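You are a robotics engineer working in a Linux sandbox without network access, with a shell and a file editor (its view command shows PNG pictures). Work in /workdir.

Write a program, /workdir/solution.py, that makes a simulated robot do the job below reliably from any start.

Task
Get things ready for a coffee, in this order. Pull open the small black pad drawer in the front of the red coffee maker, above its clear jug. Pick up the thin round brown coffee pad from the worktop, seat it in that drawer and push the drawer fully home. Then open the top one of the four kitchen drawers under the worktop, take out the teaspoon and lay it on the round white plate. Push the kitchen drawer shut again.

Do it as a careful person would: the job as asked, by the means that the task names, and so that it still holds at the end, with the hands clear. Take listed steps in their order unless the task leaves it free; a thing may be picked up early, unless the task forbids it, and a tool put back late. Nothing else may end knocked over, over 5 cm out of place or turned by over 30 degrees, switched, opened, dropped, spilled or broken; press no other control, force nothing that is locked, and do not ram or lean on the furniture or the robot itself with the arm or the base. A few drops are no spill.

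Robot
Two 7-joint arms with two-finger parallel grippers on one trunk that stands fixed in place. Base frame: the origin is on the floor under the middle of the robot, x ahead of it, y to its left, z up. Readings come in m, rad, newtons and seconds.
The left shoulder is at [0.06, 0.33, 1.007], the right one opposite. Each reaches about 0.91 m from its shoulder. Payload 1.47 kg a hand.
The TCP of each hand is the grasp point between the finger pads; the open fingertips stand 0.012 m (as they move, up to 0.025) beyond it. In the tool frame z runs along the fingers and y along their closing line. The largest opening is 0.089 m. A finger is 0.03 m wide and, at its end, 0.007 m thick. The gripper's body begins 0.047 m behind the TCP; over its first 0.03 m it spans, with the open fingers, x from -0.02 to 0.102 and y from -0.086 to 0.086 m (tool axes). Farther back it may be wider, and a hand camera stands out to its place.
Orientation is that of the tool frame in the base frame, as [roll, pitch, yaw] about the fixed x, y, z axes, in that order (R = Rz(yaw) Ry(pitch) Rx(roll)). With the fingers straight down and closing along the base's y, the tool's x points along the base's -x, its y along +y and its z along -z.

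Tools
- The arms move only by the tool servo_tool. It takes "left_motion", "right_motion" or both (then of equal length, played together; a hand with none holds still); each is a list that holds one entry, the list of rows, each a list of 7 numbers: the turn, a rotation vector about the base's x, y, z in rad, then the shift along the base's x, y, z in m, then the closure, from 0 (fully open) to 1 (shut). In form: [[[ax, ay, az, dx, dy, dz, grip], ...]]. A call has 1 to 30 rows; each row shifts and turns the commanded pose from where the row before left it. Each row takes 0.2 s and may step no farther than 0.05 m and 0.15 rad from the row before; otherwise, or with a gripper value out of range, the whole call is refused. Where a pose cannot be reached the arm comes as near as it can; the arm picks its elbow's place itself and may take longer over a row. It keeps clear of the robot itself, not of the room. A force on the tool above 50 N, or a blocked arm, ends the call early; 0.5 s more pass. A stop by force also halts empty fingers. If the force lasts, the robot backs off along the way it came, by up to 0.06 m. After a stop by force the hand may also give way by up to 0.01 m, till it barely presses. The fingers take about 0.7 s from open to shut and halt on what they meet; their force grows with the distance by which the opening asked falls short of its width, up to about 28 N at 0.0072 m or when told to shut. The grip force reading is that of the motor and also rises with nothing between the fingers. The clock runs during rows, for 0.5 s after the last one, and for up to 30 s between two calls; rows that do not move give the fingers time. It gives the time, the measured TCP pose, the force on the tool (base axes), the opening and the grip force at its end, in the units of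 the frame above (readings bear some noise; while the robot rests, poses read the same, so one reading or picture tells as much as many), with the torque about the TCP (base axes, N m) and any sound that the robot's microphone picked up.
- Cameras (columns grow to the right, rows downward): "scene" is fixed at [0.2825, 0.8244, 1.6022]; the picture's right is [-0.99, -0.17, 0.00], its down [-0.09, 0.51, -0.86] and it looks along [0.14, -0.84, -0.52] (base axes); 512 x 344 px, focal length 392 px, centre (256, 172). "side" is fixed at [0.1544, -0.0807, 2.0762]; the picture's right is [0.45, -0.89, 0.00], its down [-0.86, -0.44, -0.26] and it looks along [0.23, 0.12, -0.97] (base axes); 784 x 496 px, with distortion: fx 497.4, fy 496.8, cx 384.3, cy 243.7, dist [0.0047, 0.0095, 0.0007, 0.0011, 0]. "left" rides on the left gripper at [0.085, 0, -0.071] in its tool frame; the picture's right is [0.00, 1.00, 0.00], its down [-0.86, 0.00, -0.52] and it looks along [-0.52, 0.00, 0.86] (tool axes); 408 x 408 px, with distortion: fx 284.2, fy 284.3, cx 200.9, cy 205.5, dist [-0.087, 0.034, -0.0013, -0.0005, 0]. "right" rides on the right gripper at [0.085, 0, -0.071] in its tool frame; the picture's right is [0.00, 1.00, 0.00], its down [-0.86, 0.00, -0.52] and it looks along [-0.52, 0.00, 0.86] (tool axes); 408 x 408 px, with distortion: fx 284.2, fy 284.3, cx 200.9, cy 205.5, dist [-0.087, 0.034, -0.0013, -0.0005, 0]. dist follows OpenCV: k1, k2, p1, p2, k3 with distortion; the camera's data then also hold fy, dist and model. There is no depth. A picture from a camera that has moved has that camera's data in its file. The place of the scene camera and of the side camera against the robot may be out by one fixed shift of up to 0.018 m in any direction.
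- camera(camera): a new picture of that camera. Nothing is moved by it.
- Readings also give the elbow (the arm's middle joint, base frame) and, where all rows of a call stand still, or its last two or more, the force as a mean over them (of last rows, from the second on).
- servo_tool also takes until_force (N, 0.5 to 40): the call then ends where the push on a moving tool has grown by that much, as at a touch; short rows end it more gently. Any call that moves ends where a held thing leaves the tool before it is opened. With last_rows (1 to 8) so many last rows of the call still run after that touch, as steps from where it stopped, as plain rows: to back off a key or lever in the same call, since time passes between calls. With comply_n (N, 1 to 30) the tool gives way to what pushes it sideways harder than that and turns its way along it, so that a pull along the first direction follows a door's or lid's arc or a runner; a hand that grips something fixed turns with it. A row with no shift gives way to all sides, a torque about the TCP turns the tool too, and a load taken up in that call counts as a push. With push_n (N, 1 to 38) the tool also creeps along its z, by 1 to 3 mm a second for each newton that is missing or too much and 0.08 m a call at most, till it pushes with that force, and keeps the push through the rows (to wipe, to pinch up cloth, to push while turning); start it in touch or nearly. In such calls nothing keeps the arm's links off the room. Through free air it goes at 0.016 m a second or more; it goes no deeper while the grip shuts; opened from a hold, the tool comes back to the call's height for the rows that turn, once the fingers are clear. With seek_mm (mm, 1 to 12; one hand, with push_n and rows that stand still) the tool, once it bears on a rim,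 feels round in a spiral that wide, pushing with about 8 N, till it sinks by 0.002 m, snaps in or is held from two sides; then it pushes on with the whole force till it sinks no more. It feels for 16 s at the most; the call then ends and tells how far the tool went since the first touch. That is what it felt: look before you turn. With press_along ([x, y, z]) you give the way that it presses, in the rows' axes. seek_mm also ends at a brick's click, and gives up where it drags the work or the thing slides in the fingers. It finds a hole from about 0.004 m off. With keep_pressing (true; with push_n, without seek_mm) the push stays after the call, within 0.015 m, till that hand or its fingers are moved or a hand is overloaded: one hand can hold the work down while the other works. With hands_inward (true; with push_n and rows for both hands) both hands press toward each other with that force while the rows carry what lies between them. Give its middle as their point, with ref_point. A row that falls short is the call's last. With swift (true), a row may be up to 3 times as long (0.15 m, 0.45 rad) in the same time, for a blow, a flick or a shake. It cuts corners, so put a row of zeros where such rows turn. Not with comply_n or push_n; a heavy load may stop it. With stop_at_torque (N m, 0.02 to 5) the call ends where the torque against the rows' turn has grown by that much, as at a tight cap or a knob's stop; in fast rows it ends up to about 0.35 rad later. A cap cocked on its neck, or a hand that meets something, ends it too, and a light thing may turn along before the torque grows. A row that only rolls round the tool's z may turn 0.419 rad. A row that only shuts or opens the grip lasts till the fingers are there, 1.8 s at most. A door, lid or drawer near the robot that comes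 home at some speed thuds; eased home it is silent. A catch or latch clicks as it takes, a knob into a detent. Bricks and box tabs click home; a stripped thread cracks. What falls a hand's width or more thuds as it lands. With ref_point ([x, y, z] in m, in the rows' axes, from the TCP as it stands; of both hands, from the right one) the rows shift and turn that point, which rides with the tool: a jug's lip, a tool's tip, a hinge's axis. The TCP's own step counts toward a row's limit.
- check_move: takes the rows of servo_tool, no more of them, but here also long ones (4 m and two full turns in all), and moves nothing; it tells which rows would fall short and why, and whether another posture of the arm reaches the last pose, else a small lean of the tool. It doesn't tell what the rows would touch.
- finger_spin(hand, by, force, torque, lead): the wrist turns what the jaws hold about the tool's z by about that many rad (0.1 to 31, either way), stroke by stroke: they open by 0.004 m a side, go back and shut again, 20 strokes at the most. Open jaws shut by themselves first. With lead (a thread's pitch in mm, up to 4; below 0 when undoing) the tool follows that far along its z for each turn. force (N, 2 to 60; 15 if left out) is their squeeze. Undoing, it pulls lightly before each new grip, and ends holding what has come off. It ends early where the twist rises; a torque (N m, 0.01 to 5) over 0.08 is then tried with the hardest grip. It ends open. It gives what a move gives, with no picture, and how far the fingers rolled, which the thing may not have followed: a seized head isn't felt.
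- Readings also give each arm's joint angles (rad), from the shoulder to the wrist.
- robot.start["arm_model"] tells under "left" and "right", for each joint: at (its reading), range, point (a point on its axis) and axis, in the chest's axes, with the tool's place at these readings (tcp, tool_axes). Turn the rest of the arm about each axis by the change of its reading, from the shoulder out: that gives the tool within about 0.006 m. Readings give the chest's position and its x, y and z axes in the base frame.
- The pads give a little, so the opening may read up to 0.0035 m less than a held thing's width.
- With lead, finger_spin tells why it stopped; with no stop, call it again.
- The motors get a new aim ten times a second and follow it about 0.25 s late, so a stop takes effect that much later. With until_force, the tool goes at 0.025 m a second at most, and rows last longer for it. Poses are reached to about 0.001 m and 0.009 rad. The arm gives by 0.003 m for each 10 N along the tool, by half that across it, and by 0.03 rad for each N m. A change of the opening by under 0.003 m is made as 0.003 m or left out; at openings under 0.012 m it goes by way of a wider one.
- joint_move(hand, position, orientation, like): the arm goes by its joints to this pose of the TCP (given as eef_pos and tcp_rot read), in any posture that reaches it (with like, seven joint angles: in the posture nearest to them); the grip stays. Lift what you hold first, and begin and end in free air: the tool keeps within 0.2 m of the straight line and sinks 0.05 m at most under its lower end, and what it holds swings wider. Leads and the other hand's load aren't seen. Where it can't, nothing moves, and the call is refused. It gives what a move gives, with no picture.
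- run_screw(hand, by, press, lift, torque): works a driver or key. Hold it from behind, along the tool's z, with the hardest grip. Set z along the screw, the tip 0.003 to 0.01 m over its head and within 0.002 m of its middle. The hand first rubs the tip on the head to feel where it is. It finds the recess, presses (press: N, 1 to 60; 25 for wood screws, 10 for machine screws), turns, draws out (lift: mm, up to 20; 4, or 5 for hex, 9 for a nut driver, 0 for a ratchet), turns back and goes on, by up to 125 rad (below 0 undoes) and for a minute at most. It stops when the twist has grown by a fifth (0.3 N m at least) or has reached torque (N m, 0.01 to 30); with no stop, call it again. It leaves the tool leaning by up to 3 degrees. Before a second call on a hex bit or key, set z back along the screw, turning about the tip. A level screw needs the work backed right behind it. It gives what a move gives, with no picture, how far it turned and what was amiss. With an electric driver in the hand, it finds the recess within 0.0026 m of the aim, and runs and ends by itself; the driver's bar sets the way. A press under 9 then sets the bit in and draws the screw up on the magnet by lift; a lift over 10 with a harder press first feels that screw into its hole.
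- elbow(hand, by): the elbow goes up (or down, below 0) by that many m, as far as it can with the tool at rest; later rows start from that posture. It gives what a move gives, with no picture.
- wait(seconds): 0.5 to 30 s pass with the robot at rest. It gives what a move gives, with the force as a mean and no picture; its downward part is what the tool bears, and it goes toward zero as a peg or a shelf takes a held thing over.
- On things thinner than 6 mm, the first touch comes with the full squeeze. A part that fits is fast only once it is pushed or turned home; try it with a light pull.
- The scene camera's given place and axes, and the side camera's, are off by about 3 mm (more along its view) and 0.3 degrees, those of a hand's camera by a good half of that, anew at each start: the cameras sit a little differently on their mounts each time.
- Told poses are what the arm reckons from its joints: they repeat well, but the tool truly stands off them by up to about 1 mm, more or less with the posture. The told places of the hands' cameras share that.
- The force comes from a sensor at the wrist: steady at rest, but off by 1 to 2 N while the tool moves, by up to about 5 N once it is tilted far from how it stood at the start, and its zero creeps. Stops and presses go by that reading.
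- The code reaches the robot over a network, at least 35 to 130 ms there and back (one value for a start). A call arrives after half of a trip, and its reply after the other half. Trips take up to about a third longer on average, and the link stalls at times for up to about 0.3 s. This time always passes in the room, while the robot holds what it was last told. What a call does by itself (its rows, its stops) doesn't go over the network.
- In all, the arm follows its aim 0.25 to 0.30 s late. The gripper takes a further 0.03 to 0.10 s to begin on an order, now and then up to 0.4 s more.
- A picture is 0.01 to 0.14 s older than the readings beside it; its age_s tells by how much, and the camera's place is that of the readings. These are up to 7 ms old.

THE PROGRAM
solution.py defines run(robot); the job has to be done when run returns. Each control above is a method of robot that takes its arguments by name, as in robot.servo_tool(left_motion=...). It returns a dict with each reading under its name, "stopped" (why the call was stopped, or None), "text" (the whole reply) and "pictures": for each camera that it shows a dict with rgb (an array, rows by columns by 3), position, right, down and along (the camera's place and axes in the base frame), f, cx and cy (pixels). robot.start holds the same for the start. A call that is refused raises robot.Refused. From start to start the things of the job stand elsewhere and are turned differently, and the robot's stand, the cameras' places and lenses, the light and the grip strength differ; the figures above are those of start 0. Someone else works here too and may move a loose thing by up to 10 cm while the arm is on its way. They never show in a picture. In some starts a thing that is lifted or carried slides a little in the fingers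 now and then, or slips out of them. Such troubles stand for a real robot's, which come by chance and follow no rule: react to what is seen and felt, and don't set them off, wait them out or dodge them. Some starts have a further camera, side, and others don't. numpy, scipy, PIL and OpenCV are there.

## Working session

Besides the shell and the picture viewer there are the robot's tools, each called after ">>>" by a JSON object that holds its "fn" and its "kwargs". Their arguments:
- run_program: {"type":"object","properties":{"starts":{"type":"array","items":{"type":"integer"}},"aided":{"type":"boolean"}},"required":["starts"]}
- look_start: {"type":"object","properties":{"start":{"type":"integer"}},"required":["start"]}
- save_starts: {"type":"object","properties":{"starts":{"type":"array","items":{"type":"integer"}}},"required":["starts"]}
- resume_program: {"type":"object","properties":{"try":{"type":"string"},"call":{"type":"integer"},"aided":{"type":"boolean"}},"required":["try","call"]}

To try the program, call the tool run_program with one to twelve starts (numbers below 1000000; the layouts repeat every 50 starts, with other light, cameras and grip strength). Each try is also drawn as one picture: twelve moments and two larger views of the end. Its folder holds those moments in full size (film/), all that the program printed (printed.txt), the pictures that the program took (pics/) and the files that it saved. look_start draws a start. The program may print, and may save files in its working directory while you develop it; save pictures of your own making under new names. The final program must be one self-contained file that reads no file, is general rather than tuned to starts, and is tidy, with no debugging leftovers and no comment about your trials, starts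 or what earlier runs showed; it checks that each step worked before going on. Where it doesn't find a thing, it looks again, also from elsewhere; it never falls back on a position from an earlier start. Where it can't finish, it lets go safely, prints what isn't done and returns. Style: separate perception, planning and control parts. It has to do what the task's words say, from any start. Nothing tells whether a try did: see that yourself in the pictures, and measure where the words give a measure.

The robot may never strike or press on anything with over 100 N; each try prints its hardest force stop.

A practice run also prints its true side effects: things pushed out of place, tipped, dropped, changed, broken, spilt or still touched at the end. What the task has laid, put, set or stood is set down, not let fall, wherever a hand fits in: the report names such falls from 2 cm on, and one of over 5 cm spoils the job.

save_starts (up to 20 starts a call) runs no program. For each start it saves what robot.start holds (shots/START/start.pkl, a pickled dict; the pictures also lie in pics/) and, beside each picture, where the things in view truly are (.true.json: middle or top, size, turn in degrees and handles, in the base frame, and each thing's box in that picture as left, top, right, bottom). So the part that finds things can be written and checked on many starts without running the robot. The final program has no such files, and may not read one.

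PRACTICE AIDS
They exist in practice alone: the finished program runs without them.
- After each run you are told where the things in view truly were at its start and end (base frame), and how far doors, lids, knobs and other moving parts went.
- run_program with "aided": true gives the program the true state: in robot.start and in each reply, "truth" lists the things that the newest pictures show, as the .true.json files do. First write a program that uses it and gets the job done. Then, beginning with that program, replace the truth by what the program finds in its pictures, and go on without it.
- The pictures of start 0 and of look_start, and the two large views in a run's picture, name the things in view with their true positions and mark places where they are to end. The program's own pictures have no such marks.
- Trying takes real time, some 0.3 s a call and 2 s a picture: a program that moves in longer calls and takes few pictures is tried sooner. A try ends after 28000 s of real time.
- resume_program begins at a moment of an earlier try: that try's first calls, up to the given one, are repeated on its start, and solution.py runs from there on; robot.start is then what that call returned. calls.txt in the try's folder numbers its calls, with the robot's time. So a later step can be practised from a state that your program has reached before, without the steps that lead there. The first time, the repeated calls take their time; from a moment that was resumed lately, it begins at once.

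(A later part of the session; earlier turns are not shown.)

View /workdir/view/m1.png

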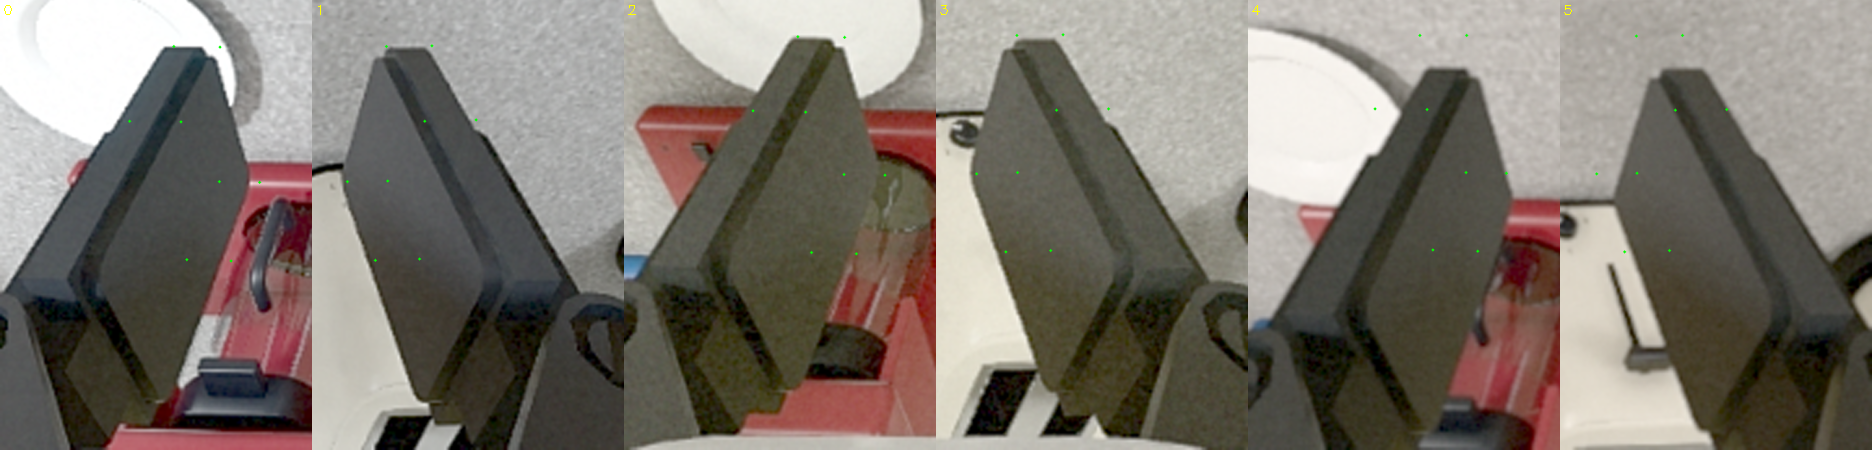

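```bash
cd /workdir && ls -la . src dev && wc -l src/*.py dev/*.py && cat dev/build.sh && cat src/a_geometry.py src/b_shapes.py
```

```text
.:
total 84
drwxr-xr-x  9 agent agent  4096 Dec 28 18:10 .
drwxr-xr-x 22 root  root   4096 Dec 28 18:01 ..
drwxr-xr-x  3 agent agent  4096 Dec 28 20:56 dev
drwxr-xr-x  2 agent agent  4096 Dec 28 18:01 pics
drwxr-xr-x 45 agent agent  4096 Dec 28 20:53 runs
drwxr-xr-x 42 agent agent  4096 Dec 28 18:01 shots
-rw-r--r--  1 agent agent 48243 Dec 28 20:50 solution.py
drwxr-xr-x  2 agent agent  4096 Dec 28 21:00 src
drwxr-xr-x  3 agent agent  4096 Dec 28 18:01 start0
drwxr-xr-x  2 agent agent  4096 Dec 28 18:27 view

dev:
total 116
drwxr-xr-x 3 agent agent 4096 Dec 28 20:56 .
drwxr-xr-x 9 agent agent 4096 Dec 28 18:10 ..
drwxr-xr-x 2 agent agent 4096 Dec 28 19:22 __pycache__
-rw-r--r-- 1 agent agent 3549 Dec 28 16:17 base.py
-rwxr-xr-x 1 agent agent  128 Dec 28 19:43 build.sh
-rw-r--r-- 1 agent agent 1515 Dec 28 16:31 cam.py
-rw-r--r-- 1 agent agent 1613 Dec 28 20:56 data.py
-rw-r--r-- 1 agent agent 1094 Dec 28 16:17 e1.py
-rw-r--r-- 1 agent agent 1682 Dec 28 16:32 e2.py
-rw-r--r-- 1 agent agent 2162 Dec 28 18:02 e3.py
-rw-r--r-- 1 agent agent 1621 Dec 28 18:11 e4.py
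-rw-r--r-- 1 agent agent 2875 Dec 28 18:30 e5.py
-rw-r--r-- 1 agent agent 1201 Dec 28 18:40 e6.py
-rw-r--r-- 1 agent agent 8287 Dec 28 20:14 e7.py
-rw-r--r-- 1 agent agent 1562 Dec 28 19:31 e8.py
-rw-r--r-- 1 agent agent  163 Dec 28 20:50 e9.py
-rw-r--r-- 1 agent agent 1744 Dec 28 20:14 fake.py
-rw-r--r-- 1 agent agent 2066 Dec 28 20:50 hooks.py
-rwxr-xr-x 1 agent agent  302 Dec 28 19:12 lg.sh
-rw-r--r-- 1 agent agent  346 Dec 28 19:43 lib.py
-rw-r--r-- 1 agent agent  822 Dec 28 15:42 mont.py
-rw-r--r-- 1 agent agent  618 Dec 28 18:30 pk.py
-rw-r--r-- 1 agent agent 4640 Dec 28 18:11 scene0.py
-rw-r--r-- 1 agent agent 2284 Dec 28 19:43 spoonplan.py
-rw-r--r-- 1 agent agent  903 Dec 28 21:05 t.py
-rw-r--r-- 1 agent agent 1191 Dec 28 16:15 truth.py

src:
total 88
drwxr-xr-x 2 agent agent  4096 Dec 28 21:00 .
drwxr-xr-x 9 agent agent  4096 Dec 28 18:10 ..
-rw-r--r-- 1 agent agent  4352 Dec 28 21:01 a_geometry.py
-rw-r--r-- 1 agent agent  5903 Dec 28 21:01 b_shapes.py
-rw-r--r-- 1 agent agent 20080 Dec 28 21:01 c_perception.py
-rw-r--r-- 1 agent agent 10137 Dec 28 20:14 d_planning.py
-rw-r--r-- 1 agent agent  8406 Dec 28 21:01 d_scene.py
-rw-r--r-- 1 agent agent  8609 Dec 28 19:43 d_spoon.py
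-rw-r--r-- 1 agent agent  7674 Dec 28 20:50 e_control.py
   135 src/a_geometry.py
   104 src/b_shapes.py
   373 src/c_perception.py
   177 src/d_planning.py
   158 src/d_scene.py
   154 src/d_spoon.py
   153 src/e_control.py
    74 dev/base.py
    27 dev/cam.py
    26 dev/data.py
    18 dev/e1.py
    35 dev/e2.py
    41 dev/e3.py
    23 dev/e4.py
    38 dev/e5.py
    18 dev/e6.py
   105 dev/e7.py
    17 dev/e8.py
     4 dev/e9.py
    32 dev/fake.py
    35 dev/hooks.py
     5 dev/lib.py
    15 dev/mont.py
     9 dev/pk.py
    81 dev/scene0.py
    31 dev/spoonplan.py
    15 dev/t.py
    22 dev/truth.py
  1925 total
#!/bin/bash
cd /workdir; cat src/a_* src/b_* src/c_* src/d_planning.py src/d_scene.py src/d_spoon.py src/e_* "$@" > solution.py
"""Get things ready for a coffee: a pad into the coffee maker, a teaspoon onto the plate.

Parts: geometry, the shapes of the things, perception, planning, control, the job.
All lengths are in metres, angles in radians, places in the robot's base frame unless
a Frame is named.
"""
from collections import namedtuple
from dataclasses import dataclass, field, replace
from itertools import product

import cv2
import numpy as np
from scipy import ndimage, optimize
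from scipy.spatial.transform import Rotation

# ======================================================================================
# Geometry
# ======================================================================================

HANDS = ("left", "right")
UP = np.array([0.0, 0.0, 1.0])
rad = np.radians


class Trouble(Exception):
    """A step could not be done."""


def turn(axis, angle):
    return Rotation.from_euler(axis, angle).as_matrix()


def tool_axes(heading, lean=0.0, roll=0.0):
    """Fingers down, tipped forward by lean towards heading, then rolled about themselves.

    With no roll they close across the heading and the camera trails behind them."""
    return turn("z", heading) @ turn("y", -lean) @ np.diag([-1.0, 1.0, -1.0]) @ turn("z", roll)


def bearing(vector):
    return float(np.arctan2(vector[1], vector[0]))


def towards(heading):
    return np.array([np.cos(heading), np.sin(heading), 0.0])


def other_than(hand):
    return HANDS[1 - HANDS.index(hand)]


def wrapped(angle):
    return (angle + np.pi) % (2 * np.pi) - np.pi


class Pose(namedtuple("Pose", "position axes")):
    """Place and orientation of a tool."""

    def shifted(self, offset):
        return Pose(self.position + offset, self.axes)

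    def backed(self, distance):
        return self.shifted(-distance * self.axes[:, 2])

    def turned(self, angle):
        """Turned about the upright line through the TCP."""
        return Pose(self.position, turn("z", angle) @ self.axes)

    def carry(self, points):
        """Where points that are given in the tool frame lie."""
        return self.position[..., None, :] + points @ self.axes.swapaxes(-1, -2)

    def gap_to(self, other):
        """The shift and the rotation vector that lead to the other pose."""
        return other.position - self.position, Rotation.from_matrix(other.axes @ self.axes.T).as_rotvec()


@dataclass(frozen=True)
class Frame:
    """An upright frame. For furniture and appliances x points into them, y to the left."""
    origin: np.ndarray
    heading: float

    @property
    def axes(self):
        cos, sin = np.cos(self.heading), np.sin(self.heading)
        return np.array([[cos, -sin, 0.0], [sin, cos, 0.0], [0.0, 0.0, 1.0]])

    @property
    def inward(self):
        return self.axes[:, 0]

    def to_base(self, local):
        return self.origin + np.asarray(local, float) @ self.axes.T

    def to_local(self, points):
        return (np.asarray(points, float) - self.origin) @ self.axes

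    def moved(self, local):
        return Frame(self.to_base(local), self.heading)


BASE = Frame(np.zeros(3), 0.0)


@dataclass(frozen=True)
class Box:
    """An obstacle. So many of the hand's balls, from the fingertips on, are free to meet it."""
    frame: Frame
    low: tuple
    high: tuple
    exempt: int = 0

    def distance(self, points):
        local = self.frame.to_local(points)
        beyond = np.maximum(np.subtract(self.low, local), local - self.high)
        return np.linalg.norm(np.maximum(beyond, 0), axis=-1) + np.minimum(beyond.max(axis=-1), 0)

    def hides(self, eye, points, margin):
        """Whether the box, grown by the margin, lies between the eye and each point."""
        start = self.frame.to_local(eye)
        ways = self.frame.to_local(points) - start + 1e-9
        low, high = (np.subtract(self.low, margin) - start) / ways, (np.add(self.high, margin) - start) / ways
        enter, leave = np.minimum(low, high).max(-1), np.maximum(low, high).min(-1)
        return (enter < leave) & (enter < 1) & (leave > 0)


def distances(points, boxes):
    """How far each ball's middle (second last axis) is from the nearest box that counts for it."""
    free = np.full(points.shape[:-1], np.inf)
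    for box in boxes:
        free[..., box.exempt:] = np.minimum(free[..., box.exempt:], box.distance(points[..., box.exempt:, :]))
    return free


# ======================================================================================
# Shapes: the build of the robot and of the things it handles (never their places)
# ======================================================================================

FULL_OPENING = 0.089
FINGER_HALF_WIDTH = 0.016
STAND_FRONT = 0.16
STAND = [Box(BASE, (-0.14, -0.47, 0.70), (STAND_FRONT, 0.47, 0.752)),
         Box(BASE, (-0.14, -0.04, 0.75), (-0.06, 0.04, 1.45)),
         Box(BASE, (-0.17, -0.13, 1.45), (0.03, 0.13, 1.65))]

# Kitchen units, from the upper front edge of the worktop.
WORKTOP_THICKNESS = 0.04
UNIT_SETBACK = 0.038
LOW_THINGS = 0.035
APPLIANCE_SETBACK, APPLIANCE_HEIGHT = 0.19, 0.26
CUPBOARD_SETBACK, CUPBOARD_HEIGHT = 0.25, 0.53

# Kitchen drawer, from the middle of its handle's bar.
BAR_RADIUS, BAR_HALF_SPAN = 0.006, 0.08
FRONT_FACE, FRONT_BACK, FRONT_TOP, FRONT_HALF_WIDTH = 0.041, 0.059, 0.072, 0.297
TRAY_FRONT, TRAY_BACK, TRAY_FLOOR, TRAY_RIM, TRAY_HALF_WIDTH = 0.071, 0.49, -0.037, 0.041, 0.25
DRAWER_TRAVEL, DRAWER_PITCH, BAR_DEPTH = 0.46, 0.1435, 0.114
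HANDLE_LINE = np.array([(0.034, 0.0745, 0), (0.027, 0.0745, 0), (0.02, 0.0745, 0), (0.0137, 0.073, 0), (0.0068, 0.067, 0)]
                       + [(0.09 * y - 0.0015, y, 0) for y in (0.056, 0.046, 0.033, 0.02, 0.007)])
HANDLE_LINE = np.vstack([HANDLE_LINE, HANDLE_LINE[::-1] * (1, -1, 1)])

# Coffee maker, from the worktop under the middle of its shut pad drawer (the basket).
MAKER_BASE = (-0.0745, -0.2, 0.0), (0.135, 0.0837, 0.03)
MAKER_LID = (-0.062, -0.0743, 0.216), (0.136, 0.0743, 0.2485)
MAKER_COLUMN = (0.077, -0.0743, 0.03), (0.135, 0.0743, 0.2485)
MAKER_HEAD = (-0.057, -0.075, 0.161), (0.135, 0.075, 0.25)
MAKER_JUG = (-0.095, -0.05, 0.03), (0.06, 0.05, 0.137)
MAKER_TANK = (0.0, -0.19, 0.03), (0.135, 0.075, 0.2)
TAB_ROOT, TAB_END, TAB_WIDTH, TAB_HEIGHT = -0.055, -0.090, 0.04, 0.185
BASKET_FLOOR, BASKET_RIM, BASKET_HALF_WIDTH, BASKET_TRAVEL = 0.173, 0.2, 0.049, 0.115

PAD_RADIUS, PAD_THICKNESS = 0.033, 0.011
PLATE_RADIUS, PLATE_RIM, PLATE_FLOOR = 0.1, 0.022, 0.005

# The teaspoon, from under its middle towards the bowl: rows of (x, half width, height of the edge).
SPOON = np.array([(-0.0705, 0.0, 0.0025), (-0.068, 0.0038, 0.0028), (-0.06, 0.0042, 0.003), (-0.04, 0.0037, 0.0056),
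                  (-0.02, 0.0027, 0.0093), (0.0, 0.0018, 0.0127), (0.022, 0.002, 0.0125), (0.027, 0.0083, 0.0097),
                  (0.034, 0.0125, 0.009), (0.044, 0.0145, 0.0085), (0.055, 0.0127, 0.008), (0.064, 0.0083, 0.009),
                  (0.0695, 0.0, 0.0095)])


def block(low, high, bevel):
    """Corners of a box with bevelled edges."""
    return np.array([np.where(signs, high, low) + np.where(signs, -bevel, bevel) * inset
                     for signs in product((0, 1), repeat=3) for inset in 1 - np.eye(3)])


def drum(*rings, square=0.0):
    """Points round a body with these (radius, height) rings, drawn apart to a rounded square."""
    circle = np.array([towards(angle) for angle in rad(np.arange(3.75, 360, 7.5))])
    return np.vstack([radius * circle + square * np.sign(circle) + height * UP for radius, height in rings])


PAD_BODY = drum((PAD_RADIUS, 0.002), (PAD_RADIUS, 0.007), (0.8 * PAD_RADIUS, PAD_THICKNESS))
PLATE_BODY = drum((PLATE_RADIUS, PLATE_RIM - 0.003), (PLATE_RADIUS, PLATE_RIM))
BASKET_BODIES = [drum((0.0315, BASKET_RIM - 0.001), (0.0275, BASKET_FLOOR - 0.004), square=0.018),
                 block((-0.085, -TAB_WIDTH / 2, 0.18), (TAB_ROOT, TAB_WIDTH / 2, 0.188), 0.001)]
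MAKER_BODIES = [block(*MAKER_BASE, 0.008), block(*MAKER_LID, 0.004), block(*MAKER_COLUMN, 0.008)]


def finger_reach(width):
    """How far the fingertips stand beyond the TCP at this opening."""
    return np.sqrt(0.055 ** 2 - (width / 2 - 0.0087) ** 2) - 0.0305


def hand_in_view(width):
    """Corners, in the tool frame, of the convex parts of a hand that its own camera sees."""
    tip, half = finger_reach(width), width / 2
    fingers = [list(product((-0.017, 0.017), (half - 0.001, half + 0.008), (tip + 0.001, tip - 0.045))),
               list(product((-0.016, 0.016), (half + 0.003, half + 0.014), (tip - 0.017, tip - 0.05))),
               [*product((-0.012, 0.012), (half + 0.002, half + 0.02), (tip - 0.038, tip - 0.05)),
                *product((-0.012, 0.012), (0.004, 0.05 + 0.4 * width), (-0.046 - 0.2 * width, -0.062))]]
    body = list(product((-0.02, 0.031), (-0.06, 0.06), (-0.048, -0.06)))
    return [np.multiply(part, (1, side, 1)) for part in fingers for side in (1, -1)] + [np.array(body)]


FINGERTIP_BALLS, FINGER_BALLS = 4, 10


def hand_balls(width):
    """Balls (x, y, z, radius) in the tool frame that outline a hand, from the fingertips up."""
    tip, half = finger_reach(width), width / 2
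    knuckle = np.array([0.0, 0.045 + 0.4 * width, -0.042 - 0.27 * width, 0.009])
    half_hand = [(0.012, half + 0.003, tip - 0.004, 0.005), (-0.012, half + 0.003, tip - 0.004, 0.005),
                 (0.009, half + 0.007, tip - 0.018, 0.008), (-0.009, half + 0.007, tip - 0.018, 0.008),
                 (0.0, half + 0.005, tip - 0.042, 0.015), knuckle,
                 (knuckle + (0.0, half + 0.009, tip - 0.045, 0.013)) / 2]
    for back in np.linspace(0.0, 0.078, 6):
        radius = 0.012 + 0.2 * back
        half_hand += [(x, 0.052 - 0.07 * back - radius, -0.06 - back, radius)
                      for x in (radius - 0.021 - 0.18 * back, 0.030 + 0.09 * back - radius)]
    half_hand += [(-0.052, 0.013, z, 0.006) for z in (-0.089, -0.103, -0.118)]
    camera = [(0.095, 0.0, -0.085, 0.0185), (0.07, 0.0, -0.105, 0.009), (0.05, 0.0, -0.118, 0.009), (0.03, 0.0, -0.105, 0.016)]
    wrist = [(0.0, 0.0, -0.165, 0.040), (0.0, 0.045, -0.17, 0.015), (0.0, 0.0, -0.19, 0.042),
             (0.0, 0.0, -0.22, 0.048), (0.0, 0.0, -0.255, 0.055)]
    return np.array([np.multiply(ball, (1, side, 1, 1)) for ball in half_hand for side in (1, -1)] + camera + wrist)
```

```bash
cd /workdir && cat src/c_perception.py
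```

```text
# ======================================================================================
# Perception: finding things in pictures
# ======================================================================================

class View:
    """A picture with the geometry of its camera. A hand's camera has part of it hidden by that hand."""

    def __init__(self, picture, tool=None, width=None):
        self.colour = np.log(picture["rgb"].astype(np.float32) + 6)
        self.eye = np.array(picture["position"], float)
        self.axes = np.array([picture["right"], picture["down"], picture["along"]], float)
        self.focal = np.array([picture["f"], picture.get("fy", picture["f"])], float)
        self.centre = np.array([picture["cx"], picture["cy"]], float)
        self.distortion = np.array(picture.get("dist", np.zeros(5)), float)
        self.open = np.zeros(self.colour.shape[:2], np.uint8)
        self.open[2:-2, 2:-2] = 1
        if tool is not None:
            for part in hand_in_view(width):
                self.paint(self.open, tool.carry(part), 0)

    def project(self, points):
        local = (points - self.eye) @ self.axes.T
        x, y = np.moveaxis(local[..., :2] / np.maximum(local[..., 2:], 1e-3), -1, 0)
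        k1, k2, p1, p2, k3 = self.distortion
        square = np.minimum(x * x + y * y, 2.0)
        scale = 1 + square * (k1 + square * (k2 + square * k3)) + 2 * np.clip(p1 * y + p2 * x, -0.1, 0.1)
        return np.stack([x * scale + p2 * square, y * scale + p1 * square], -1) * self.focal + self.centre

    def on_level(self, pixels, height):
        """The points at that height which the pixels show."""
        matrix = np.array([[self.focal[0], 0, self.centre[0]], [0, self.focal[1], self.centre[1]], [0, 0, 1]])
        flat = cv2.undistortPoints(np.reshape(pixels, (-1, 1, 2)).astype(float), matrix, self.distortion)[:, 0]
        rays = np.column_stack([flat, np.ones(len(flat))]) @ self.axes
        return self.eye + rays * (height - self.eye[2]) / np.minimum(rays[:, 2:], -1e-3)

    def paint(self, mask, points, value):
        """Fill what the convex body with these corners covers."""
        corners = np.round(16 * np.clip(self.project(points), -20000, 20000)).astype(np.int32)
        cv2.fillConvexPoly(mask, cv2.convexHull(corners), value, shift=4)

    def read(self, image, points):
        """An image's values where the points appear, and whether they are in sight."""
        pixels = np.clip(self.project(points), -9, 9999).astype(np.float32).reshape(-1, points.shape[-2], 2)
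        values = cv2.remap(image.astype(np.float32, copy=False), pixels, None, cv2.INTER_LINEAR, borderMode=cv2.BORDER_REPLICATE)
        seen = cv2.remap(self.open, pixels, None, cv2.INTER_NEAREST) > 0
        return values.reshape(points.shape[:-1] + image.shape[2:]), seen.reshape(points.shape[:-1])

    @property
    def brightness(self):
        return self.colour.mean(axis=2)

    @property
    def warmth(self):
        return self.colour[..., 0] - self.colour[..., 2]

    @property
    def redness(self):
        return self.colour[..., 0] - self.colour[..., 1]


def grid(frame, xs, ys):
    """Points of a frame's level plane; rows go along x, columns along y."""
    return frame.to_base(np.stack(np.meshgrid(xs, ys, [0.0], indexing="ij"), -1)[:, :, 0])


def blur(image, spread):
    return cv2.GaussianBlur(np.asarray(image, np.float32), (0, 0), spread)


def find_worktop(pairs):
    """The worktop's front edge, or None, from pairs of views that were taken a short way apart.

    Its speckles look alike in both views only when they are taken to lie at the right height."""
    def sweep(first, second):
        pixels = np.stack(np.meshgrid(*map(np.arange, first.open.shape[::-1])), -1)
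        rays = first.on_level(pixels, first.eye[2] - 1).reshape(*first.open.shape, 3) - first.eye
        one, two = (blur(view.brightness, 0.7) - blur(view.brightness, 2.0) for view in (first, second))
        one, two = (np.clip(detail / np.sqrt(blur(detail ** 2, 2.0) + 1e-5), -2, 2) for detail in (one, two))
        for height in heights:
            other, seen = second.read(two, first.eye + rays * (first.eye[2] - height))
            yield ((blur(one * other, 4.0) / np.sqrt(blur(one ** 2, 4.0) * blur(other ** 2, 4.0) + 1e-3)) * seen * first.open)[::3, ::3]

    heights = np.arange(0.7, 1.1, 0.005)
    volumes = [np.array(list(sweep(*pair))) for pair in pairs]
    support = sum(np.maximum(volume - 0.4, 0).sum(axis=(1, 2)) for volume in volumes)
    level = np.argmax(support)
    height = np.average(heights, weights=np.maximum(support - 0.6 * support[level], 0) * (np.abs(heights - heights[level]) < 0.02))
    points = []
    for (first, _), volume in zip(pairs, volumes):
        level_here = (volume[level] > 0.5) & (np.abs(volume.argmax(0) - level) <= 2)
        level_here = ndimage.binary_opening(level_here, np.ones((5, 5)))
        points.append(first.on_level(3 * np.argwhere(level_here)[:, ::-1], height) if level_here.any() else np.zeros((0, 3)))
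    points = np.vstack(points)
    if len(points) < 500:
        return None
    edges = []
    for heading in rad(np.arange(-90, 90.1, 0.5)):
        counts, bins = np.histogram(points @ towards(heading), np.arange(0, 1.2, 0.004))
        before = np.concatenate([[0], np.cumsum(counts)])
        step = before[10:] - 3 * before[:-10]
        edges.append((step.max(), bins[step.argmax()], heading))
    _, distance, heading = max(edges)
    return Frame(distance * towards(heading) + height * UP, heading)


def climb(score, steps):
    """The offsets, each of about the size of its step, at which the score is highest; and that score."""
    simplex = np.vstack([np.zeros(len(steps)), np.diag(steps)])
    best = optimize.minimize(lambda offsets: -score(offsets), simplex[0], method="Nelder-Mead",
                             options=dict(initial_simplex=simplex, xatol=1e-4, fatol=1e-5))
    return best.x, -best.fun


def across(view, line):
    """Unit vectors that cross a line (second last axis) squarely as the view shows it."""
    vectors = np.cross(np.gradient(line, axis=-2), line - view.eye)
    return vectors / np.linalg.norm(vectors, axis=-1, keepdims=True)


def refine_edge(views, kitchen, level_known=True):
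    """Move the worktop's edge to where its grey face meets the cream of the units below."""
    views = [view for view in views if kitchen.to_local(view.eye)[0] < -0.08]
    images = [blur(view.warmth + 0.3 * view.brightness, 0.8) for view in views]
    middle = np.mean([kitchen.to_local(view.eye)[1] for view in views] or [0])
    line = np.linspace((0, -0.7, -WORKTOP_THICKNESS), (0, 0.7, -WORKTOP_THICKNESS), 140)

    def frame(inward, swing, rise=0.0):
        return Frame(kitchen.to_base((inward, middle, rise)), kitchen.heading + swing)

    def score(offsets):
        points, total = frame(*offsets).to_base(line), 0.0
        for view, image in zip(views, images):
            step = across(view, points) * np.linalg.norm(points - view.eye, axis=1, keepdims=True) * 1.5 / view.focal[0]
            (under, over), seen = view.read(image, np.array([points + step, points - step]))
            total += np.sum(np.clip(under - over, -0.25, 0.25) * seen.all(0))
        return total

    kitchen = frame(*max(product(np.arange(-0.02, 0.03, 0.002), rad(np.arange(-2, 2.1, 0.4))), key=score)) if views else kitchen
    middle = 0.0
    return frame(*climb(score, (0.001, 0.002) if level_known else (0.001, 0.002, 0.001))[0]) if views else kitchen


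def handle_contrast(view, image, lines):
    """How much darker and greyer than their surroundings handles with these middle lines are."""
    offsets = BAR_RADIUS * across(view, lines)
    (left, inner_left, inner_right, right), seen = view.read(image, np.array([lines + share * offsets for share in (-1.5, -0.6, 0.6, 1.5)]))
    contrast = np.clip(left - inner_left, -0.4, 0.4) + np.clip(right - inner_right, -0.4, 0.4)
    return np.mean((contrast - 0.5 * np.minimum(np.abs(left - right), 0.8)) * seen.all(0), axis=-1)


def handle_images(views):
    return [blur(view.brightness + view.warmth, 0.6) for view in views]


def find_handle(views, kitchen):
    """The top one of the four handles that stand in a column under the worktop, or None."""
    places = np.array([(x, y, -BAR_DEPTH) for x in (-0.008, -0.004, 0, 0.004) for y in np.arange(-1.0, 1.0, 0.004)])
    column = HANDLE_LINE - DRAWER_PITCH * np.arange(4)[:, None, None] * UP
    lines = kitchen.to_base(places[:, None, None] + column)
    scores = [handle_contrast(view, image, lines).mean(1).reshape(4, -1).max(0) for view, image in zip(views, handle_images(views))]
    score = np.max(scores, axis=0)
    find_handle.score = score
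    return kitchen.moved((0, places[score.argmax(), 1], -BAR_DEPTH)) if score.max() > 0.11 else None


def refine_handle(views, handle):
    """The handle's place from near views, or None if they do not show it there."""
    images = handle_images(views)

    def score(offsets):
        return sum(handle_contrast(view, image, handle.to_base(HANDLE_LINE + np.asarray(offsets)[..., None, :])) for view, image in zip(views, images))

    trials = np.array(list(product(np.arange(-0.016, 0.0161, 0.002), repeat=3)))
    handle = handle.moved(trials[score(trials).argmax()])
    offsets, best = climb(score, (0.001, 0.001, 0.001))
    refine_handle.score = best / len(views)
    return handle.moved(offsets) if best > 0.1 * len(views) else None


def outline(view, corners):
    """Points along the outline that a convex body shows, and steps of one pixel outward from them."""
    pixels = view.project(corners).astype(np.float32)
    hull = cv2.convexHull(pixels, returnPoints=False)[:, 0]
    hull = np.append(hull, hull[0])
    way = np.append(0, np.cumsum(np.linalg.norm(np.diff(pixels[hull], axis=0), axis=1)))
    places = np.linspace(0, way[-1], int(np.clip(way[-1] / 5, 24, 200)))
    points = np.column_stack([np.interp(places, way, coordinate) for coordinate in corners[hull].T])
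    steps = across(view, points) * ((points - view.eye) @ view.axes[2] / view.focal[0])[:, None]
    return points, steps * np.sign(np.sum(steps * (points - corners.mean(0))))


def fit_outline(views, images, bodies, frame, freedom, spreads):
    """Move a frame till the outlines of its convex bodies lie where the images fall from 1 to 0.

    freedom holds the rows of (x, y, z, heading) along which it may move; spreads are the
    blurs in pixels, from coarse to fine. Also gives the share of the outline that is borne out."""
    def moved(offsets):
        change = np.asarray(offsets) @ freedom
        return Frame(frame.to_base(change[:3]), frame.heading + change[3])

    def falls(offsets):
        there, found = moved(offsets), []
        for view, image, probe in zip(views, blurred, probes):
            (inside, outside), seen = view.read(image, there.to_base(probe))
            found.append((inside - outside)[seen.all(0)])
        return np.concatenate(found)

    for spread in spreads:
        blurred, probes = [blur(image, spread) for image in images], []
        for view in views:
            points, steps = map(np.vstack, zip(*(outline(view, frame.to_base(body)) for body in bodies)))
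            probes.append(frame.to_local(np.array([points - 1.5 * spread * steps, points + 1.5 * spread * steps])))
        frame = moved(climb(lambda offsets: np.clip(falls(offsets), -0.2, 1).sum(), np.full(len(freedom), 0.002 * spread))[0])
    return frame, falls(np.zeros(len(freedom)))


SLIDING = np.eye(4)[:2]
FREE = np.diag([1.0, 1.0, 1.0, 6.0])


def red_image(view):
    red, green = np.exp(view.colour[..., 0]), np.exp(view.colour[..., 1] + np.median(view.redness))
    plain = view.redness - np.median(view.redness) > 0.9
    return np.clip((red - green) / (np.median((red - green)[plain]) if plain.sum() > 50 else 100), 0, 1.2)


def find_maker(views, kitchen):
    """The coffee maker: the place on the worktop where its build covers red in all views. Or None."""
    places = grid(kitchen, np.arange(0.06, 0.5, 0.015), np.arange(-1.0, 1.0, 0.015)).reshape(-1, 3)
    inside = np.vstack([0.75 * body[::3] + 0.25 * body.mean(0) for body in MAKER_BODIES])
    images, fits = [red_image(view) for view in views], []
    for heading in kitchen.heading + rad([0, -20, 20, -40, 40]):
        points = places[:, None] + inside @ turn("z", heading).T
        cover = sum(np.mean((red - 0.5) * seen, axis=1) for red, seen in (view.read(image > 0.5, points) for view, image in zip(views, images)))
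        if cover.max() > 0.2:
            fits.append(fit_outline(views, images, MAKER_BODIES, Frame(places[cover.argmax()], heading), FREE[[0, 1, 3]], (6, 3)))
    return max(fits, key=lambda fit: fit[1].sum())[0] if fits else None


def refine_maker(views, maker):
    """The coffee maker's place from near views, or None if they do not show it there."""
    maker, found = fit_outline(views, [red_image(view) for view in views], MAKER_BODIES, maker, FREE, (10, 5, 2, 1))
    return maker if np.sum(found > 0.3) > 50 * len(views) and np.mean(found > 0.3) > 0.3 else None


def dark_image(view):
    return np.clip(1.7 - 2.2 * np.exp(view.colour.max(axis=2) - np.median(view.brightness)), 0, 1) * (red_image(view) < 0.2)


def find_basket(view, maker):
    """The frame of the black pad drawer, somewhere along its runner, or None."""
    dark, free = dark_image(view), view.open.copy()
    view.paint(free, maker.to_base(MAKER_BODIES[1]), 0)
    evidence = (np.maximum(dark, brown_image(view)) - 0.6) * free
    fits = []
    for out in np.arange(0, BASKET_TRAVEL + 0.005, 0.002):
        covered = np.zeros_like(free)
        for body in BASKET_BODIES:
            view.paint(covered, maker.moved((-out, 0, 0)).to_base(body), 1)
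        fits.append((np.sum(evidence * covered), np.sum(free * covered), out))
    score, area, out = max(fits)
    find_basket.score = score / area, 0
    if score < 0.05 * area or area < 300:
        return None
    basket = maker.moved((-out, 0, 0))
    return basket if out < 0.06 else fit_outline([view], [dark], BASKET_BODIES, basket, SLIDING, (2, 1))[0]


def find_disc(view, image, radius, frame, spans):
    """The middle of the circle in the frame's level round which the image falls most, and by how much.

    spans are the ranges of x and y to search. Rim that is out of sight counts against a circle."""
    step = min(0.003, radius / 20)
    points = grid(frame, *(np.arange(low - radius, high + radius, step) for low, high in spans))
    values, seen = view.read(image, points)
    seen = ndimage.binary_erosion(seen, iterations=2)
    slopes = -4 * np.array(np.gradient(blur(values, 1.0))) * seen
    slopes /= np.maximum(1, np.hypot(*slopes))
    offsets = np.mgrid[-1 - int(radius / step):2 + int(radius / step), -1 - int(radius / step):2 + int(radius / step)]
    lengths = np.maximum(np.hypot(*offsets), 1)
    ring = np.maximum(0, 1.5 - np.abs(lengths - radius / step))
    ring /= ring.sum()
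    fall = sum(cv2.filter2D(slope, -1, ring * offset / lengths, borderType=cv2.BORDER_CONSTANT) for slope, offset in zip(slopes, offsets))
    fall /= 0.3 + 0.7 * cv2.filter2D(seen.astype(np.float32), -1, ring, borderType=cv2.BORDER_CONSTANT)
    return points[np.unravel_index(fall.argmax(), fall.shape)], fall.max()


def brown_image(view):
    warmth, redness, brightness = (blur(image, 0.7) - np.median(image) for image in (view.warmth, view.redness, view.brightness))
    return (np.clip(warmth / 0.4, 0, 1) * np.clip(redness / 0.04 - 1, 0, 1) * np.clip((0.42 - redness) / 0.08, 0, 1)
            * np.clip((warmth - 1.4 * redness) / 0.04, 0, 1) * (brightness > -1.8))


def find_pad(view, support, spans):
    """The point under the middle of the pad that lies on the level of the support, or None."""
    image = brown_image(view)
    middle, fall = find_disc(view, image, PAD_RADIUS, support.moved((0, 0, PAD_THICKNESS / 2)), spans)
    find_pad.score = fall
    if fall < 0.3:
        return None
    return fit_outline([view], [image], [PAD_BODY], Frame(middle - PAD_THICKNESS / 2 * UP, 0.0), SLIDING, (2, 1))[0].origin


def find_plate(view, worktop, spans):
    """The point on the worktop under the middle of the white plate, or None."""
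    image = np.min(view.colour - np.median(view.colour, axis=(0, 1)), axis=2) / 0.4
    middle, fall = find_disc(view, image, PLATE_RADIUS, worktop.moved((0, 0, PLATE_RIM)), spans)
    find_plate.score = fall
    if fall < 0.3:
        return None
    return fit_outline([view], [image], [PLATE_BODY], Frame(middle - PLATE_RIM * UP, 0.0), SLIDING, (2, 1))[0].origin


def spoon_outline():
    """Points all round the spoon's edge."""
    side = SPOON * (1, -1, 1)
    corners = np.vstack([SPOON, side[-2::-1]])
    way = np.append(0, np.cumsum(np.linalg.norm(np.diff(corners, axis=0), axis=1)))
    return np.column_stack([np.interp(np.arange(0, way[-1], 0.0025), way, coordinate) for coordinate in corners.T])


def in_sight(view, points, screens):
    seen = view.read(view.open, points)[1]
    for screen in screens:
        seen &= ~screen.hides(view.eye, points, 0.004)
    return seen


def match_spoon(view, support, spans, screens):
    """The place and heading at which the spoon's shape covers most that stands out from the support."""
    step, reach = 0.0015, 54
    points = grid(support.moved((0, 0, 0.007)), *(np.arange(low, high, step) for low, high in spans))
    seen = in_sight(view, points, screens)
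    if seen.sum() < 200:
        return None
    nearest = tuple(ndimage.distance_transform_edt(~seen, return_distances=False, return_indices=True))
    values = view.read(blur(view.brightness, 0.6), points)[0][nearest]
    ground = cv2.medianBlur(np.clip(44 * values, 0, 255).astype(np.uint8), 35) / 44
    contrast = np.abs(values - ground) + 2.0 * np.hypot(*np.gradient(values - blur(values, 3)))
    grain = blur(cv2.medianBlur(np.clip(255 * contrast, 0, 255).astype(np.uint8), 45), 5) / 255
    evidence = ((np.clip((contrast - 1.5 * grain) / (0.2 + grain), 0, 1) - 0.25) * seen).astype(np.float32)
    best = None
    for heading in rad(np.arange(0, 360, 4)):
        x, y = np.tensordot(turn("z", -heading)[:2, :2], step * np.mgrid[-reach:reach + 1, -reach:reach + 1], 1)
        beyond = np.maximum(np.abs(y) - np.interp(x, SPOON[:, 0], SPOON[:, 1]), np.abs(x) - SPOON[-1, 0])
        shape = np.clip(1 - beyond / step, 0, 1) * np.where(x < 0.024, 1.0, 0.6)
        band = (beyond > 0.004) & (beyond < 0.012)
        scores = (cv2.filter2D(evidence, -1, shape / shape.sum(), borderType=cv2.BORDER_CONSTANT)
                  - 0.7 * cv2.filter2D(evidence + 0.25 * seen.astype(np.float32), -1, band / band.sum(), borderType=cv2.BORDER_CONSTANT))
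        if best is None or scores.max() > best[0]:
            best = scores.max(), Frame(points[np.unravel_index(scores.argmax(), scores.shape)] - 0.007 * UP, support.heading + heading)
    match_spoon.evidence = evidence
    return best


def fit_spoon(view, spoon, screens):
    """Move the spoon a little, till its outline lies along edges. Also gives how strong these are."""
    line = spoon_outline()
    points = spoon.to_base(line)
    steps = across(view, points) * ((points - view.eye) @ view.axes[2] / view.focal[0])[:, None]
    seen, image = in_sight(view, points, screens), blur(view.brightness, 0.7)

    def score(offsets):
        offsets = np.asarray(offsets)[..., None, :]
        there = spoon.to_base(line + offsets * (1, 1, 0) + offsets[..., 2:] * np.cross(UP, line) / 0.06)
        (one, two), _ = view.read(image, np.array([there - steps, there + steps]))
        return np.sum(np.minimum(np.abs(one - two) / 0.2, 1) * seen, axis=-1) / max(seen.sum(), 1)

    trials = np.array(list(product(np.arange(-4, 5) * 0.0015, np.arange(-5, 6) * 0.0008, np.arange(-4, 5) * 0.001)))
    first = trials[np.argmax(score(trials) - 8 * np.linalg.norm(trials, axis=1))]
    offsets, strength = climb(lambda offsets: score(first + offsets), np.full(3, 0.0005))
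    x, y, swing = first + offsets
    return Frame(spoon.to_base((x, y, 0)), spoon.heading + swing / 0.06), strength, seen.mean()
```

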